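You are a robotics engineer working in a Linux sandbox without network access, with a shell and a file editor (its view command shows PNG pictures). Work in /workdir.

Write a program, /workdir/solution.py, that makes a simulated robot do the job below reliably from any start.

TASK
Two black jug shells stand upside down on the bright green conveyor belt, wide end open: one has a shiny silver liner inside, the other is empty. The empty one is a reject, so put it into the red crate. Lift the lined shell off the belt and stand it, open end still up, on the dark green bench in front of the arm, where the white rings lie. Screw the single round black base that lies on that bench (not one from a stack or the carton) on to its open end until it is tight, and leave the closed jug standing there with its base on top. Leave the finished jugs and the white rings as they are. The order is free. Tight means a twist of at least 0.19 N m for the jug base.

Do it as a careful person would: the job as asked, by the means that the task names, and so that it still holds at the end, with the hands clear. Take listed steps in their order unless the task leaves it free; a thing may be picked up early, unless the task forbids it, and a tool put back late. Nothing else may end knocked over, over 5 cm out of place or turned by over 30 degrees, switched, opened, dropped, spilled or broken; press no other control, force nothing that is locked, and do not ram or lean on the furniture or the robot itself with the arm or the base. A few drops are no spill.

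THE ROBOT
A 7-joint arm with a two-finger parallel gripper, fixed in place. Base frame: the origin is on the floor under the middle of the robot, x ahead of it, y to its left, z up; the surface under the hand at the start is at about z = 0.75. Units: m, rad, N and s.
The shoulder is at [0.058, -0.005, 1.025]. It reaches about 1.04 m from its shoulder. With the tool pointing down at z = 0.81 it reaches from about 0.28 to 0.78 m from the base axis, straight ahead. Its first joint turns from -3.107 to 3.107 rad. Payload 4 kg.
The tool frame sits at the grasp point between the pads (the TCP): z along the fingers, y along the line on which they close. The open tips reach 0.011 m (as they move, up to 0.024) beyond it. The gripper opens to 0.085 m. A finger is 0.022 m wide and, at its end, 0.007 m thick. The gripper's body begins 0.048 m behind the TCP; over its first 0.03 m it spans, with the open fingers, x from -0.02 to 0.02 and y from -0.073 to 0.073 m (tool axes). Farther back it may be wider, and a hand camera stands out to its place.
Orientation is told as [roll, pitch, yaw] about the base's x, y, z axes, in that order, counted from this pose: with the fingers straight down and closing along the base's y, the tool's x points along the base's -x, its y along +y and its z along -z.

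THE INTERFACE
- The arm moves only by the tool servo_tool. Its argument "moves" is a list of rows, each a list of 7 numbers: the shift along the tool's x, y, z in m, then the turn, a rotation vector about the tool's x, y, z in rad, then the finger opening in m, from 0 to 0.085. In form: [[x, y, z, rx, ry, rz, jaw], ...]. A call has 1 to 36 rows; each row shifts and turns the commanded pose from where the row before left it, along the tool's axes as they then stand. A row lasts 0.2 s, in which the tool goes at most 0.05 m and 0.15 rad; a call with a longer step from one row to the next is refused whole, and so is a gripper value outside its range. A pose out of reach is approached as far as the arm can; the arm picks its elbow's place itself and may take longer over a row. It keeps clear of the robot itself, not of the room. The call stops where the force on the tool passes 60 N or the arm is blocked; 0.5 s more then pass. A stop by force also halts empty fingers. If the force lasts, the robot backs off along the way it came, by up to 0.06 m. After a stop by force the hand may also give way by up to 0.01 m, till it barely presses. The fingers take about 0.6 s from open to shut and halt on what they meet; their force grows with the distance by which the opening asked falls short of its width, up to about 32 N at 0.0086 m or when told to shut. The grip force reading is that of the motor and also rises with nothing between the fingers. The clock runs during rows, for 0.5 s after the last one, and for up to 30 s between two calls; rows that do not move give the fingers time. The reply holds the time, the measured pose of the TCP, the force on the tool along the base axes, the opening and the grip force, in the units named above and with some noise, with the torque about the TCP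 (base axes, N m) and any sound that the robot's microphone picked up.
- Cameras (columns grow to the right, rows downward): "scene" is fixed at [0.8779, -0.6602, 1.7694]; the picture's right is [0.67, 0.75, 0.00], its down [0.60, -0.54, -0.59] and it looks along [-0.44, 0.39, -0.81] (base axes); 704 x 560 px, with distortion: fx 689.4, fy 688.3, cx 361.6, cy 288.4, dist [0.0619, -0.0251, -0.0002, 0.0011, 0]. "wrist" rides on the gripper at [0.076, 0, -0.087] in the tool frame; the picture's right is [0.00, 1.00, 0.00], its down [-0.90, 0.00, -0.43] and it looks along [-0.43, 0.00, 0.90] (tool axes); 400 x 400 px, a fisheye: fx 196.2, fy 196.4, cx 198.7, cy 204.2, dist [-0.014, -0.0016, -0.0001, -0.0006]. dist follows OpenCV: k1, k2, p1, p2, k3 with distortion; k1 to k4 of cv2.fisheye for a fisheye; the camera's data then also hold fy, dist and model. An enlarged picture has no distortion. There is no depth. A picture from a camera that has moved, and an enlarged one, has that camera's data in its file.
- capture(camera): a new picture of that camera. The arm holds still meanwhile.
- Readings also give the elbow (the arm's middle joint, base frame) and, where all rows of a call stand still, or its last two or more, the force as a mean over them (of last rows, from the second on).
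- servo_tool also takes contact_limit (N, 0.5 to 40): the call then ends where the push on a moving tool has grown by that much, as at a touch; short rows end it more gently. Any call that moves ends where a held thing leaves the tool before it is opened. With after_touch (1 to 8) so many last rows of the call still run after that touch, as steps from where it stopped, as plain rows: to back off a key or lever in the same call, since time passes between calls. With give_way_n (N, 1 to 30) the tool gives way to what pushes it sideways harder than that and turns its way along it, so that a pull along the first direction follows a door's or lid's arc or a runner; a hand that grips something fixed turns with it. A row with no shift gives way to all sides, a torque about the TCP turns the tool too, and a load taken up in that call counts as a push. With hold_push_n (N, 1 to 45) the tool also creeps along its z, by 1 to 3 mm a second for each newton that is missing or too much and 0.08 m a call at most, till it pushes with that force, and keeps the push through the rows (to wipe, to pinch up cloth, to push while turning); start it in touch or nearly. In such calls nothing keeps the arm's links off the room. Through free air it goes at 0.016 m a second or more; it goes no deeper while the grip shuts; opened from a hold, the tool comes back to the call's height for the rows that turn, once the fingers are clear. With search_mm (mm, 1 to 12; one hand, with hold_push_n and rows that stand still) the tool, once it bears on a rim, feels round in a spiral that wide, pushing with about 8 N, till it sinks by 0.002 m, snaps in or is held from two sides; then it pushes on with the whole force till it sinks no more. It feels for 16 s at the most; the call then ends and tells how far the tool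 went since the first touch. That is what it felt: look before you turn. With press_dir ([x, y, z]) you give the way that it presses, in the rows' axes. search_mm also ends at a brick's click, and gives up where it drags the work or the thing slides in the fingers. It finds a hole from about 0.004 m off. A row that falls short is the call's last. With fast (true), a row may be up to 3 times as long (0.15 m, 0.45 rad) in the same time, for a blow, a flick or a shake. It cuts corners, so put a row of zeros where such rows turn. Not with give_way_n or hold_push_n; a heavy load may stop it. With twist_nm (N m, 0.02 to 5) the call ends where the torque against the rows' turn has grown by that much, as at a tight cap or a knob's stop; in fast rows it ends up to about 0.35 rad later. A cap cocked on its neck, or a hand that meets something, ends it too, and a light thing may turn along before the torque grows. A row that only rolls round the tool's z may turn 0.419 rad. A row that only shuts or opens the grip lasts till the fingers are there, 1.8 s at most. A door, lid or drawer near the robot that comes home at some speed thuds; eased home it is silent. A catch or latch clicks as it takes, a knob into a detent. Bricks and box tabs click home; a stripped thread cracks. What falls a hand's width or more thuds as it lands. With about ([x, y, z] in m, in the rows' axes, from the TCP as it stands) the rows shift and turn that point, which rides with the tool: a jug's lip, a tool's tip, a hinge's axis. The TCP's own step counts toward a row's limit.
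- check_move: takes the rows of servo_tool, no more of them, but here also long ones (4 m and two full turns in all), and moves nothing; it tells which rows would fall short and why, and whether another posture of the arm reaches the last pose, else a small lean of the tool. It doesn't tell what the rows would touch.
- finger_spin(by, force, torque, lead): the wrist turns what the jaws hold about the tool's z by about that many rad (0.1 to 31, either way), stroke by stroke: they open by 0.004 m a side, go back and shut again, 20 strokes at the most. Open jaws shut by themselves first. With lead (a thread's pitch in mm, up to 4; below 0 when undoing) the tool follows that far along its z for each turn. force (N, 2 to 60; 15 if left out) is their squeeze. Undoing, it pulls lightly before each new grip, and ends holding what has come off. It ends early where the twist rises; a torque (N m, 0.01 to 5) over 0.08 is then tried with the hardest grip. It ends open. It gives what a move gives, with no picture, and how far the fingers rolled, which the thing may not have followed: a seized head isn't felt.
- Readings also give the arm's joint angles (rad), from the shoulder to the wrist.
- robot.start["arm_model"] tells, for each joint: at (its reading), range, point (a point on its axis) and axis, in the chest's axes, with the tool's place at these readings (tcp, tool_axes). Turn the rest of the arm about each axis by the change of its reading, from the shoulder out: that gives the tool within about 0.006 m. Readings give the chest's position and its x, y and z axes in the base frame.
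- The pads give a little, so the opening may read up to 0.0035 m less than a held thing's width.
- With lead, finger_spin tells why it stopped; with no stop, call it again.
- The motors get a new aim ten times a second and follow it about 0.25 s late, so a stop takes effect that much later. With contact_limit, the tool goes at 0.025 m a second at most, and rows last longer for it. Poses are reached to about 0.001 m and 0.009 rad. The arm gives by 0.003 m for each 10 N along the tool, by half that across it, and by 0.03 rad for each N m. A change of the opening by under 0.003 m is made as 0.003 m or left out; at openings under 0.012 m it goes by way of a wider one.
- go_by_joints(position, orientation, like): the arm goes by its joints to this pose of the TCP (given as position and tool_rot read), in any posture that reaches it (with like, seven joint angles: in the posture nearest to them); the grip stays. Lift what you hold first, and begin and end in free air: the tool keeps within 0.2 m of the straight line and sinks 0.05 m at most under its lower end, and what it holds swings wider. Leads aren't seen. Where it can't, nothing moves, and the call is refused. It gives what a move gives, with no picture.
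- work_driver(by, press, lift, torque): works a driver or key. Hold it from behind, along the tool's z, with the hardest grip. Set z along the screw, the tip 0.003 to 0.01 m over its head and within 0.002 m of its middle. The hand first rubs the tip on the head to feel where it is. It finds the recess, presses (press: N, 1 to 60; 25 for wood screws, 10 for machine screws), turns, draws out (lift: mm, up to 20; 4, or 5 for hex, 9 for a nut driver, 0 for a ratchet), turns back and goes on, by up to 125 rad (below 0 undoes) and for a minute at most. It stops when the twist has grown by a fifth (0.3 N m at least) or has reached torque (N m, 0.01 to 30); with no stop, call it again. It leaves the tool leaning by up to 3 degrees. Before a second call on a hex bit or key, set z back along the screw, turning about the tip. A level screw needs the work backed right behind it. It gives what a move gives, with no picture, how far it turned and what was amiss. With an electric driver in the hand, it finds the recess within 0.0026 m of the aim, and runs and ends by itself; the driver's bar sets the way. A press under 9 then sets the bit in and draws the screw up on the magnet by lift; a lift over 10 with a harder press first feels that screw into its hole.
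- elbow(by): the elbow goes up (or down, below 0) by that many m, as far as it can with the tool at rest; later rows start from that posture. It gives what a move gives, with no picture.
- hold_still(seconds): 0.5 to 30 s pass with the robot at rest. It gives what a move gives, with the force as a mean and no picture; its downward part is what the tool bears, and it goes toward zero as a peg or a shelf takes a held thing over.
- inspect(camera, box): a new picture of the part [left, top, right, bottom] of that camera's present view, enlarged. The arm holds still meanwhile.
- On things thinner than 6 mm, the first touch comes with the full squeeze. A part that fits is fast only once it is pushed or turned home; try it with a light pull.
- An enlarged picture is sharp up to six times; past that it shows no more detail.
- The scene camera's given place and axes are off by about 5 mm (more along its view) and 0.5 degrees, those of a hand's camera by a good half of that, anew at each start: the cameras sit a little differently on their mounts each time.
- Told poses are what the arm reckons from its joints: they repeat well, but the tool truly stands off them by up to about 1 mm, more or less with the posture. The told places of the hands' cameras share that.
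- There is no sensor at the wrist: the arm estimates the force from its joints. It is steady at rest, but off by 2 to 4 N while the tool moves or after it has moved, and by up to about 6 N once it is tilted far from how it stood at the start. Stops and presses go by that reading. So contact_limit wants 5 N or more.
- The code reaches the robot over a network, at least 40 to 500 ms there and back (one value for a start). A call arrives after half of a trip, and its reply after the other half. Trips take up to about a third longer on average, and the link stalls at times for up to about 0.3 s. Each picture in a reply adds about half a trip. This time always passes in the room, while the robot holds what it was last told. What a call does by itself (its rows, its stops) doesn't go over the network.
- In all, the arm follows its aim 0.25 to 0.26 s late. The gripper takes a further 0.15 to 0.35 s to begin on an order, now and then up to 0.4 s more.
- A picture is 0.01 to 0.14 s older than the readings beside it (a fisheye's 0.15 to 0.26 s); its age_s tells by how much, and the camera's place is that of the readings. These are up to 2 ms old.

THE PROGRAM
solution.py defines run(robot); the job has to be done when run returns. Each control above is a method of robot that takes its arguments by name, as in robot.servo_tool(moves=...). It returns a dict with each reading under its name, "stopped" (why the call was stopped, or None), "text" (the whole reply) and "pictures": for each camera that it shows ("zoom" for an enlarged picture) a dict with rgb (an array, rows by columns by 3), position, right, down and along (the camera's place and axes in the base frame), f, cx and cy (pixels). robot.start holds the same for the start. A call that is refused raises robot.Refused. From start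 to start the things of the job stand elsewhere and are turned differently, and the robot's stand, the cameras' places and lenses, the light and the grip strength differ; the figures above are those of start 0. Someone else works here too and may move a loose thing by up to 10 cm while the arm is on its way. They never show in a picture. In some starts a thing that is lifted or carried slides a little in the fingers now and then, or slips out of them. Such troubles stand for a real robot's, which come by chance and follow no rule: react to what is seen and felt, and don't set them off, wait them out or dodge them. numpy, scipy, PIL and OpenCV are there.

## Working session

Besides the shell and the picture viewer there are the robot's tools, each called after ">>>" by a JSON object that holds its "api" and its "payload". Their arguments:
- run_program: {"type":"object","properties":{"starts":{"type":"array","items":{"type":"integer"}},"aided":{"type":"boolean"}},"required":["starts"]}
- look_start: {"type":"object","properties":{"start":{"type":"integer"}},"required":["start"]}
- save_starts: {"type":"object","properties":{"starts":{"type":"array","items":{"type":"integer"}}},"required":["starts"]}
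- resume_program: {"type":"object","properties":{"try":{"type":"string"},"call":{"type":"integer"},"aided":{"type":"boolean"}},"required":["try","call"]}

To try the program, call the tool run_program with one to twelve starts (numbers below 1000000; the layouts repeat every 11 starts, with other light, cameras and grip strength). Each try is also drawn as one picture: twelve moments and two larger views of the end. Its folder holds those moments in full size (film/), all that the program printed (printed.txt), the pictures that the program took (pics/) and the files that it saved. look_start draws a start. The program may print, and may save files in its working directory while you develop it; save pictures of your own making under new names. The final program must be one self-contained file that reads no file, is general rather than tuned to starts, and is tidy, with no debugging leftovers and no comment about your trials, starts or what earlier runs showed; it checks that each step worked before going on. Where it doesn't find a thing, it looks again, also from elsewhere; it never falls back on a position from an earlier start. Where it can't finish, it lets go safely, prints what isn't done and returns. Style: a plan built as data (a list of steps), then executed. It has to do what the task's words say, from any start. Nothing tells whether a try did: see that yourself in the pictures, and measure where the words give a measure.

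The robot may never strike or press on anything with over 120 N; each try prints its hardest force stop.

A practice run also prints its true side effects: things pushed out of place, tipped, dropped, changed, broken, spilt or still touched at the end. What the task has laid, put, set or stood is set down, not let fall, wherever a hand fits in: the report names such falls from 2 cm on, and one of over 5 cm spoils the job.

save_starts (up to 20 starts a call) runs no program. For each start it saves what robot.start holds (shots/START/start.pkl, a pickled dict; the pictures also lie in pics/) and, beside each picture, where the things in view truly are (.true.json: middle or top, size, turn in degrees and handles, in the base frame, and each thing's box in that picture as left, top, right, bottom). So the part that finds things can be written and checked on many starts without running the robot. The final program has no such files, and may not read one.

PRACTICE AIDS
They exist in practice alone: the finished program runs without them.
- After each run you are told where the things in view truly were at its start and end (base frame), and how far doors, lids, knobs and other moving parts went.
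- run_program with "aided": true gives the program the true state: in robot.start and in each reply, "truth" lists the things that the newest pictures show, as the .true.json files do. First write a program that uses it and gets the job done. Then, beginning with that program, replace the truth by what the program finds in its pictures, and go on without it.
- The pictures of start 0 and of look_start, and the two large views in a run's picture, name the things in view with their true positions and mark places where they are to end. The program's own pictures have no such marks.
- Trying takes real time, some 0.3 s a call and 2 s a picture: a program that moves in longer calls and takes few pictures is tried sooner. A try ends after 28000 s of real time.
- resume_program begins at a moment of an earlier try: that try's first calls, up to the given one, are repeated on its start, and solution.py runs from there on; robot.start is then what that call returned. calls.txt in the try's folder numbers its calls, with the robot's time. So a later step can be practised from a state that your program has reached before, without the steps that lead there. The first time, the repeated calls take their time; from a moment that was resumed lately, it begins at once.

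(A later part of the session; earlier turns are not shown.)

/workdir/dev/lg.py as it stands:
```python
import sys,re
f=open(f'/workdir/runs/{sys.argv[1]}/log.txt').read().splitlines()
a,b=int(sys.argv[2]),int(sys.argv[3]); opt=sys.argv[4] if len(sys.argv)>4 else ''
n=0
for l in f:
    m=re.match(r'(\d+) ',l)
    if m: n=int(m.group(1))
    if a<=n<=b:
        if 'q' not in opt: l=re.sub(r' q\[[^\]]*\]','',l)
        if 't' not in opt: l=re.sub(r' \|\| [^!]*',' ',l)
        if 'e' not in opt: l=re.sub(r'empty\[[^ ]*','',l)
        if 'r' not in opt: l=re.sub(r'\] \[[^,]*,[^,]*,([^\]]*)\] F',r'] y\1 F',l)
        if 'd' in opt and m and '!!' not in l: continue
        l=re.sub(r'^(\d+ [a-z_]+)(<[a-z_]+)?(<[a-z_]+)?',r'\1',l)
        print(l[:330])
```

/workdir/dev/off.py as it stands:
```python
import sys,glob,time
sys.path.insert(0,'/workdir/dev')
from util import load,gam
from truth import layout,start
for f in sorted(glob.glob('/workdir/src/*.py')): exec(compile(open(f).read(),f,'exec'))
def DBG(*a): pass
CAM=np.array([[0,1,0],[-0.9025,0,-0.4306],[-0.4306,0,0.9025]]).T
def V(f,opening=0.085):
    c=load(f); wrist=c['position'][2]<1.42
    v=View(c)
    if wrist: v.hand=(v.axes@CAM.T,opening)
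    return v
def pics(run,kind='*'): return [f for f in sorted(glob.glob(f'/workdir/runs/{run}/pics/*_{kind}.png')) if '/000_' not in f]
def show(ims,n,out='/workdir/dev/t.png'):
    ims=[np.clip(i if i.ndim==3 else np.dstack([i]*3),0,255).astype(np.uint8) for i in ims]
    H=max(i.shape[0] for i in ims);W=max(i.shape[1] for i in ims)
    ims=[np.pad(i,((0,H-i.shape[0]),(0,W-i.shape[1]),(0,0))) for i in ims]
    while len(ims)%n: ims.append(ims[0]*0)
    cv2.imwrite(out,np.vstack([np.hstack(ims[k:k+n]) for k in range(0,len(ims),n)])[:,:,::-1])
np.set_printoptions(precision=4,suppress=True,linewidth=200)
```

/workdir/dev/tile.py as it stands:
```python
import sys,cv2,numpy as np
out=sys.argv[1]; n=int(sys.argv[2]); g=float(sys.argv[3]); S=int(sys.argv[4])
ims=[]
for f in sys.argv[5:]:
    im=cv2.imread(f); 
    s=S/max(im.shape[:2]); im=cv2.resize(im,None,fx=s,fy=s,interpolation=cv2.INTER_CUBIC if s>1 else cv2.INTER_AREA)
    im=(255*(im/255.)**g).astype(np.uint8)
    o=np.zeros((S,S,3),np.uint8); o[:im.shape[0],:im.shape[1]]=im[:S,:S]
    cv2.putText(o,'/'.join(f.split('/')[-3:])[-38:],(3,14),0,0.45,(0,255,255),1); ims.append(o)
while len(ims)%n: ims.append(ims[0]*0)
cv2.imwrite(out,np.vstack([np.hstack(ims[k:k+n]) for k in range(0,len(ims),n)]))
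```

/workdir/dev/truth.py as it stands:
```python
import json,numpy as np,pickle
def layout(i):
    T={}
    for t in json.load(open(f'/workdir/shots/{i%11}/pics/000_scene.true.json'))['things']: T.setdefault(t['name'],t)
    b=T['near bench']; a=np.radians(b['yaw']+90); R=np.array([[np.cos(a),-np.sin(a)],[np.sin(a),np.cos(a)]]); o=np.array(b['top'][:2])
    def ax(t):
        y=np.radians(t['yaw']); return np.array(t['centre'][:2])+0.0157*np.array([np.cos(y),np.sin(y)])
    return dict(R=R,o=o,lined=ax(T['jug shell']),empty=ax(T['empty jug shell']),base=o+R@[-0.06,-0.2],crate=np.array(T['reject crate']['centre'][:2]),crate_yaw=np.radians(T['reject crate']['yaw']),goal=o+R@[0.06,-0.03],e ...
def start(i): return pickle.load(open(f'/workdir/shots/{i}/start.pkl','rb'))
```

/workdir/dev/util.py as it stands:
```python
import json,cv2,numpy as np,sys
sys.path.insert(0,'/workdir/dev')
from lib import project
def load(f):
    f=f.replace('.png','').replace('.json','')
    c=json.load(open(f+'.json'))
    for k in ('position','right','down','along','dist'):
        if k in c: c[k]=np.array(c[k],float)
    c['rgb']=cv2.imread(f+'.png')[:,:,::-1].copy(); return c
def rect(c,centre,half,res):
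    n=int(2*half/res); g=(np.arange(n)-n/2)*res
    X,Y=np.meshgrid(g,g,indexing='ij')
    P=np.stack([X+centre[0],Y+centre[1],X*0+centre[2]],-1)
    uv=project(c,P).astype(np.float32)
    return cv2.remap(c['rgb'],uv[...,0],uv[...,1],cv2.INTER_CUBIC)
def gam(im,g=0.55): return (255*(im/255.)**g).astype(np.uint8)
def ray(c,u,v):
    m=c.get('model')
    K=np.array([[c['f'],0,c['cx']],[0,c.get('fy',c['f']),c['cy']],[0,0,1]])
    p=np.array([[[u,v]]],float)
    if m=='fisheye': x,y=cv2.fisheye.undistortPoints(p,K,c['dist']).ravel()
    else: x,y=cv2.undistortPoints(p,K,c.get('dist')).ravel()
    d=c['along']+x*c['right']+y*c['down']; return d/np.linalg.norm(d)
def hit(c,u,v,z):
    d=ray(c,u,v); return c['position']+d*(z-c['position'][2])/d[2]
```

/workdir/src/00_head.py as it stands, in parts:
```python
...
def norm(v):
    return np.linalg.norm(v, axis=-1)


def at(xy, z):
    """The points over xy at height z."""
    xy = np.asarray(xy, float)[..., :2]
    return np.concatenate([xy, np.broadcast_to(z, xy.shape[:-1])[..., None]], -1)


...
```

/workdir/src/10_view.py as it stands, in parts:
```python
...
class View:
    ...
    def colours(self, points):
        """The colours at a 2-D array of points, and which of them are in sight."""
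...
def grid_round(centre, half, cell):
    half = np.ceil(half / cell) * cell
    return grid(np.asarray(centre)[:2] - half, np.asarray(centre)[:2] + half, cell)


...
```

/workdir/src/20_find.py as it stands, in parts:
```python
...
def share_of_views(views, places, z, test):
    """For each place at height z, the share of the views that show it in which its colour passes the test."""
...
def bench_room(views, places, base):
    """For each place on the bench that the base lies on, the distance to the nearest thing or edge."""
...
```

```bash
cd /workdir && python dev/lg.py 015_start1 35 40 t; echo; python dev/lg.py 015_start6 35 38 t;  python dev/lg.py 015_start6 52 62 te | sed 's/jug s.*\/0//'; echo; python dev/lg.py 015_start0 36 103 d; python dev/lg.py 015_start3 36 103 d
```

```text
35 look capture['wrist']
## rim [0.3757, -0.156] 0.7939 [0.3764, -0.156, 0.9393] 0.9611
36 swing [11] t64.2 [0.3607,-0.2556,0.8536] y0.674 F[-0.5,-2.1,24.9] Tz 0.1 o 0.0851 0.0 ||  jug s[0.365,-0.165,0.846]30/2 jug b[0.298,-0.3,0.758]-90/0
37 move [1] t65.0 [0.3614,-0.2563,0.8525] y0.672 F[-1.5,-6.4,46.5] Tz -0.07 o 0.0851 0.1 ||  jug s[0.365,-0.165,0.846]29/2 jug b[0.298,-0.3,0.758]-90/0
38 move [1] t66.0 [0.3627,-0.2564,0.8532] y0.67 F[-0.4,-0.7,3.4] Tz -0.03 o 0.0851 0.1 ||  jug s[0.367,-0.161,0.845]27/1 jug b[0.298,-0.3,0.758]-90/0 !! stops so far: 1,the hardest at 68 N !! stopped in row 1: the force on the tool passed its limit at 68 N (the readings are from after the stop); the commanded pose is now the mea
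# Trying to set the base on the lined shell: stopped in row 1: the force on the tool passed its limit at 68 N (the readings are from after the stop); the commanded pose is now the measured one
39 look capture['wrist']
40 look_at_scene capture['scene']

35 look capture['wrist']
## rim [0.1759, -0.3819] 0.7319 [0.1763, -0.3827, 0.9389] 0.9556
36 swing [11] t83.5 [0.1029,-0.4736,0.9058] y-0.05 F[1.0,-0.5,-1.0] Tz 0.08 o 0.0853 0.1 ||  jug s[0.164,-0.375,0.845]-16/0 jug b[0.034,-0.458,0.758]-135/0 !! stops so far: 1,the hardest at 66 N !! stopped in row 11: the force on the tool passed its limit at 66 N (the readings are from after the stop); the commanded pose is now 
# Trying to set the base on the lined shell: stopped in row 11: the force on the tool passed its limit at 66 N (the readings are from after the stop); the commanded pose is now the measured one
37 look capture['wrist']
38 look_at_scene capture['scene']
52 look capture['wrist']
## rim [0.666, -0.36] 0.6888 [0.6673, -0.3581, 0.9435] 0.6056
53 move [1] t107.3 [0.6142,-0.3279,0.9758] y1.054 F[0.8,-0.7,0.8] Tz 0.12 o 0.0244 0.1 || empty[0.68,-0.346,0.848]-135/0  !! stops so far: 3,the hardest at 77 N
54 feel_down [7,9] t109.7 [0.6142,-0.3276,0.9412] y1.054 F[-0.6,-0.8,0.1] Tz 0.11 o 0.0244 0.0 || empty[0.68,-0.346,0.848]-135/0  !! stops so far: 3,the hardest at 77 N
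55 set_jaw [2] t111.4 [0.6142,-0.3273,0.9411] y1.055 F[-0.7,-1.2,1.1] Tz 0.1 o 0.0044 41.1 || empty[0.679,-0.346,0.848]-135/0  !! stops so far: 3,the hardest at 77 N
56 move [3] t113.1 [0.6136,-0.3278,0.9651] y1.049 F[-0.5,0.4,-3.5] Tz 0.1 o 0.0044 41.0 || empty[0.679,-0.346,0.873]-136/1  !! stops so far: 3,the hardest at 77 N
57 swing [18] t114.8 [0.6143,-0.3283,1.0537] y1.049 F[0.9,-0.5,-0.7] Tz 0.09 o 0.0 35.5 || empty[0.787,-0.424,0.821]-112/79  !! stops so far: 3,the hardest at 77 N !! stopped in row 4: the held thing left the tool; the commanded pose is now the measured one
# Trying to put the empty shell into the crate: stopped in row 4: the held thing left the tool; the commanded pose is now the measured one
58 look capture['wrist']
59 look_at_scene capture['scene']
60 set_jaw [2] t117.8 [0.6142,-0.3283,1.0534] y1.049 F[1.1,-0.7,-0.5] Tz 0.07 o 0.0061 0.1 || empty[0.803,-0.379,0.805]-108/82  !! stops so far: 3,the hardest at 77 N
61 swing [4] t119.4 [0.615,-0.3266,0.9987] y1.04 F[-0.5,-1.9,0.3] Tz 0.0 o 0.0239 0.0 || empty[0.803,-0.379,0.805]-108/82  !! stops so far: 3,the hardest at 77 N
62 look capture['wrist']
# Trying to put the empty shell into the crate: the shell is not where it was

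## base [0.0328, -0.4586] 0.8241 [0.0328, -0.4587, 0.7608] 1.0
## base [0.0328, -0.4587] 0.591 [0.0334, -0.4585, 0.761] 0.5833
## hexagon 0.26714715 0.4243
## held [0.001, -0.0002, 0.0225] 0.5
## held [0.001, 0.0002, 0.0232] 0.5
## rim [0.1995, -0.3975] 0.7123 [0.1993, -0.3992, 0.9384] 0.85
53 feel_down [19,7.0] t105.8 [0.2008,-0.3984,0.9676] y0.342 F[-0.4,-1.1,0.3] Tz 0.13 o 0.0267 31.6 !! stopped in row 17: the force on the tool changed by as much as was asked; the commanded pose now lies on the row's line,as far along as the tool got
## seated [0.0006, 0.0005, -0.0] True
## base [0.1993, -0.3972] 0.6258 [0.1997, -0.3991, 0.9439] 0.5556
59 feel_down [6,7.0] t119.7 [0.2002,-0.399,0.9605] y-1.777 F[-0.6,-0.3,0.9] Tz 0.21 o 0.0852 0.1 !! stopped in row 5: the force on the tool changed by as much as was asked; the commanded pose now lies on the row's line,as far along as the tool got
## base [0.1997, -0.4011] 0.5322 [0.1997, -0.4026, 0.9413] 0.4889
67 feel_down [7,7.0] t144.9 [0.2002,-0.4024,0.9576] y-1.775 F[-1.1,-0.6,1.6] Tz 0.18 o 0.0852 0.4 !! stopped in row 7: the force on the tool changed by as much as was asked; the commanded pose now lies on the row's line,as far along as the tool got
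## twists [0.17, 0.1, 0.25, 0.38, 0.33, 0.38, 0.44, 0.43, 0.46, 0.44] 0.338
79 move [2] t162.1 [0.1998,-0.4034,0.996] y2.941 F[1.0,-1.1,-0.9] Tz 0.1 o 0.0852 0.1 !! stopped in row 2: the held thing left the tool; the commanded pose is now the measured one
# Trying to screw the base tight: stopped in row 2: the held thing left the tool; the commanded pose is now the measured one
# Not done: screw the base tight
# Trying to put the empty shell into the crate: the shell is not where it was
# Trying to put the empty shell into the crate: the shell is not where it was
# Trying to put the empty shell into the crate: the shell is not where it was
# Not done: put the empty shell into the crate
102 swing [14] t189.8 [0.5103,-0.3272,1.1793] y0.948 F[-1.4,-1.4,0.2] Tz 0.08 o 0.0288 0.0 !! out of reach,approached as far as the arm can: row 7 (row 7: joint 6 at its end (1 is at the shoulder); short by 0.01 m and 0.017 rad)
## base [0.2988, -0.3018] 0.7677 [0.2982, -0.2999, 0.7608] 1.0
## base [0.2982, -0.2999] 0.6675 [0.299, -0.2995, 0.7605] 0.6389
## hexagon 0.00762392 0.4707
## held [-0.0001, 0.0006, 0.0235] 0.5167
## held [-0.0003, 0.0003, 0.0238] 0.5111
## rim [0.3812, -0.1387] 0.7083 [0.383, -0.1403, 0.9388] 0.8556
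54 feel_down [18,7.0] t91.4 [0.3823,-0.1405,0.9678] y1.161 F[-1.6,0.6,2.4] Tz 0.01 o 0.0266 43.7 !! stopped in row 16: the force on the tool changed by as much as was asked; the commanded pose now lies on the row's line,as far along as the tool got
## seated [-0.0006, 0.0001, -0.0004] True
## base [0.381, -0.1403] 0.6743 [0.3825, -0.1409, 0.9435] 0.5333
60 feel_down [7,7.0] t104.1 [0.3827,-0.1408,0.9605] y-0.953 F[-1.7,0.8,2.6] Tz -0.04 o 0.0851 0.1 !! stopped in row 6: the force on the tool changed by as much as was asked; the commanded pose now lies on the row's line,as far along as the tool got
## base [0.3825, -0.1389] 0.5741 [0.3844, -0.142, 0.9405] 0.5278
68 feel_down [6,7.0] t126.6 [0.3846,-0.1419,0.9576] y-0.951 F[-1.4,1.8,0.4] Tz 0.0 o 0.0851 0.0 !! stopped in row 6: the force on the tool changed by as much as was asked; the commanded pose now lies on the row's line,as far along as the tool got
## twists [-0.05, 0.2, 0.18, 0.28, 0.2, 0.29, 0.27, 0.26, 0.28, 0.36, 0.23] 0.255
81 move [2] t141.3 [0.3852,-0.1426,0.9977] y-2.618 F[-1.4,2.0,-0.2] Tz -0.06 o 0.0851 0.0 !! stopped in row 2: the held thing left the tool; the commanded pose is now the measured one
# Trying to screw the base tight: stopped in row 2: the held thing left the tool; the commanded pose is now the measured one
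# Not done: screw the base tight
## rim [0.673, 0.216] 0.5574 [0.6744, 0.2194, 0.9435] 0.5944
97 feel_down [35,7.0] t170.2 [0.2799,0.3813,0.9415] y2.621 F[-0.7,1.1,0.9] Tz 0.15 o 0.0052 41.7 !! stopped in row 35: the force on the tool changed by as much as was asked; the commanded pose now lies on the row's line,as far along as the tool got
## crate floor 0.001
```

View /workdir/runs/015_start6/film.png

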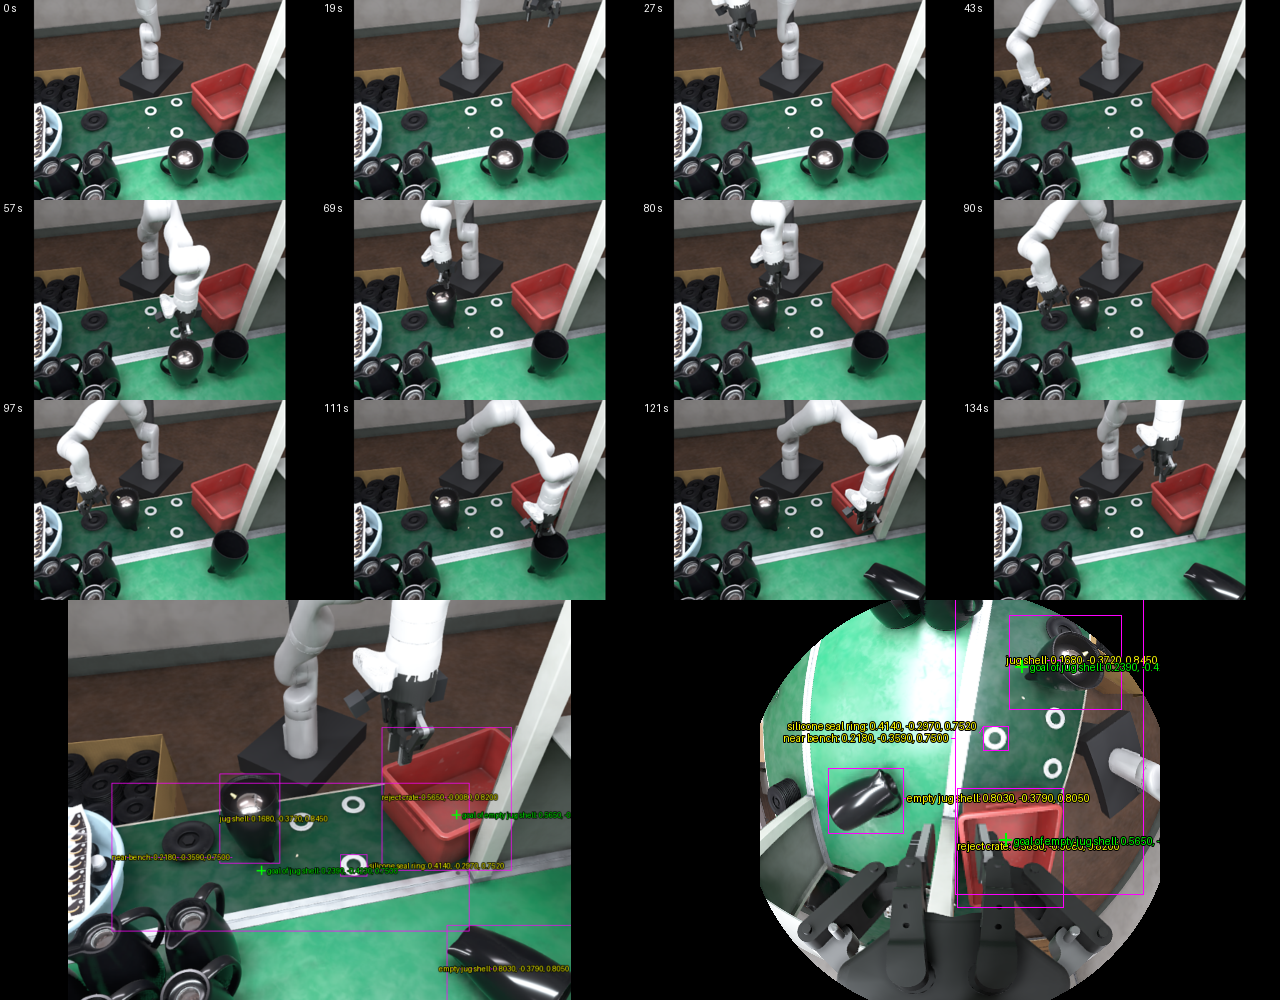

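```bash
cd /workdir && python dev/lg.py 015_start0 1 103 te | grep empty | sed 's/ F\[.*|| / /; s/jug [sb].*//' | awk '{k=$NF} k!=p{print} {p=k}' | head; python dev/lg.py 015_start0 83 90 te; ls runs/015_start0/pics | grep png | tail -12; python dev/tile.py dev/t.png 3 0.7 450 $(ls runs/015_start0/pics/*.png | tail -10 | head -3)
```

```text
1 move [1] t0.9 [0.2673,-0.2444,1.1895] y0.0 empty[0.68,-0.346,0.848]-135/0 
84 swing [17] t170.1 [0.6179,-0.3296,0.9972] y1.035 empty[0.74,-0.33,0.849]-137/0 
# Trying to put the empty shell into the crate: the shell is not where it was
88 set_jaw [2] t173.7 [0.6179,-0.3298,0.9971] y1.037 empty[0.753,-0.327,0.848]-137/0 
# Trying to put the empty shell into the crate: the shell is not where it was
94 set_jaw [2] t179.8 [0.6189,-0.3297,0.9985] y1.037 empty[0.753,-0.327,0.848]-137/0 
# Trying to put the empty shell into the crate: the shell is not where it was
100 set_jaw [2] t186.1 [0.6182,-0.3302,0.998] y1.046 empty[0.753,-0.327,0.848]-137/0 
# Not done: put the empty shell into the crate
102 swing [14] t189.8 [0.5103,-0.3272,1.1793] y0.948 empty[0.753,-0.327,0.848]-137/0 
83 move [1] t165.7 [0.1996,-0.4032,1.0202] y2.941 F[0.6,-1.4,-1.3] Tz -0.02 o 0.0852 0.1 || empty[0.68,-0.346,0.848]-135/0 jug s[0.19,-0.399,0.845]-40/0 jug b[0.203,-0.409,0.938]-126/0
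# Not done: screw the base tight
84 swing [17] t170.1 [0.6179,-0.3296,0.9972] y1.035 F[-0.3,-0.5,-0.4] Tz 0.11 o 0.0237 0.1 || empty[0.74,-0.33,0.849]-137/0 jug s[0.19,-0.399,0.845]-40/0 jug b[0.203,-0.409,0.938]-126/0
85 look capture['wrist']
# Trying to put the empty shell into the crate: the shell is not where it was
86 look capture['wrist']
87 look_at_scene capture['scene']
88 set_jaw [2] t173.7 [0.6179,-0.3298,0.9971] y1.037 F[-0.6,-0.3,-0.3] Tz 0.17 o 0.0288 0.1 || empty[0.753,-0.327,0.848]-137/0 jug s[0.19,-0.399,0.845]-40/0 jug b[0.203,-0.409,0.938]-126/0
89 move [1] t174.8 [0.6174,-0.3301,1.0196] y1.035 F[0.1,-1.0,-0.4] Tz 0.11 o 0.0288 0.1 || empty[0.753,-0.327,0.848]-137/0 jug s[0.19,-0.399,0.845]-40/0 jug b[0.203,-0.409,0.938]-126/0
90 swing [3] t176.2 [0.6185,-0.329,0.9989] y1.037 F[0.3,0.4,0.5] Tz 0.08 o 0.0237 0.1 || empty[0.753,-0.327,0.848]-137/0 jug s[0.19,-0.399,0.845]-40/0 jug b[0.203,-0.409,0.938]-126/0
101_wrist.png
102_scene.png
106_wrist.png
107_wrist.png
108_scene.png
112_wrist.png
113_wrist.png
114_scene.png
118_wrist.png
119_wrist.png
120_scene.png
124_wrist.png
```

View /workdir/dev/t.png

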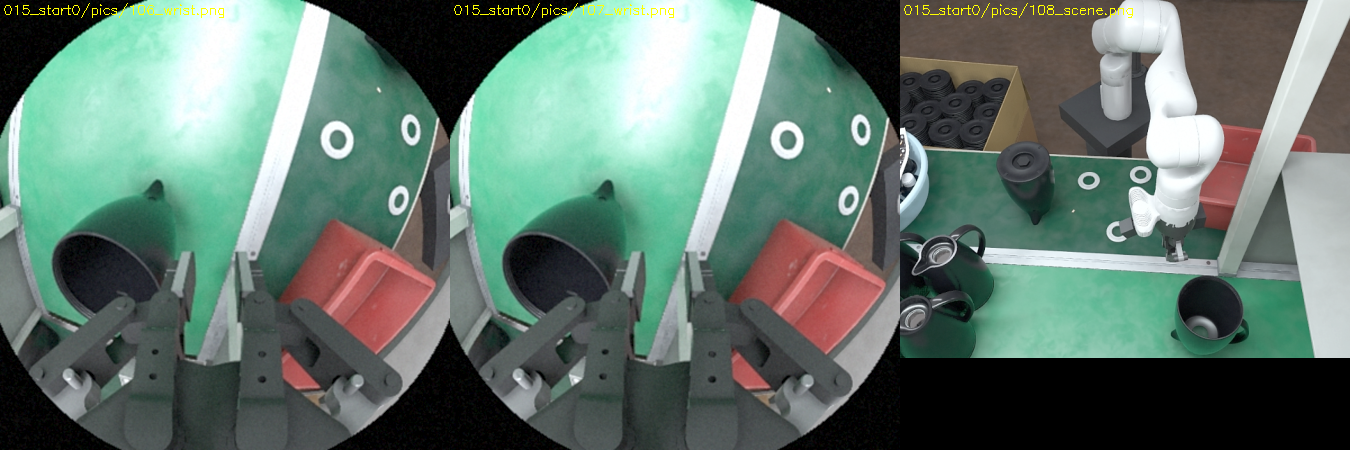

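```bash
cd /workdir && cat > dev/t4.py <<'E'
exec(open('/workdir/dev/off.py').read())
ims=[]
for run,i in (('015_start0',0),('015_start1',1),('015_start3',3),('015_start6',6)):
    L=layout(i); W=[V(f) for f in pics(run,'wrist')]
    P=grid_round(L['base'],0.45,0.003)
    ims.append(cv2.resize(W[7].rgb,(301,301)))
    for vs in ([W[7]],W[:4]+[W[7]]):
        room=bench_room(vs,P,L['base']); sh=share_of_views(vs,P,0.75,is_green)
        ims.append(np.dstack([room*1700,sh*200,(room>0)*255.]))
        sc=np.minimum(room,norm(P-L['base'])-0.115)*(norm(P-L['base'])<0.3)
        print(i,sc.max(),L['R'].T@(P[np.unravel_index(sc.argmax(),sc.shape)]-L['o']))
    ims.append(W[7].colours(at(P,0.75))[0])
show(ims,4)
E
python dev/t4.py
```

```text
0 0.10816653826391977 [ 0.0503 -0.0048]
0 0.10903669107231757 [ 0.0524 -0.0027]
1 0.09585927185202284 [ 0.03  -0.005]
1 0.10191172650877828 [ 0.036 -0.005]
3 0.10448444860360807 [ 0.042 -0.005]
3 0.10791029585911983 [ 0.048 -0.005]
6 0.08448076704197241 [ 0.0058 -0.0112]
6 0.08828363381737304 [ 0.0121 -0.0091]
```

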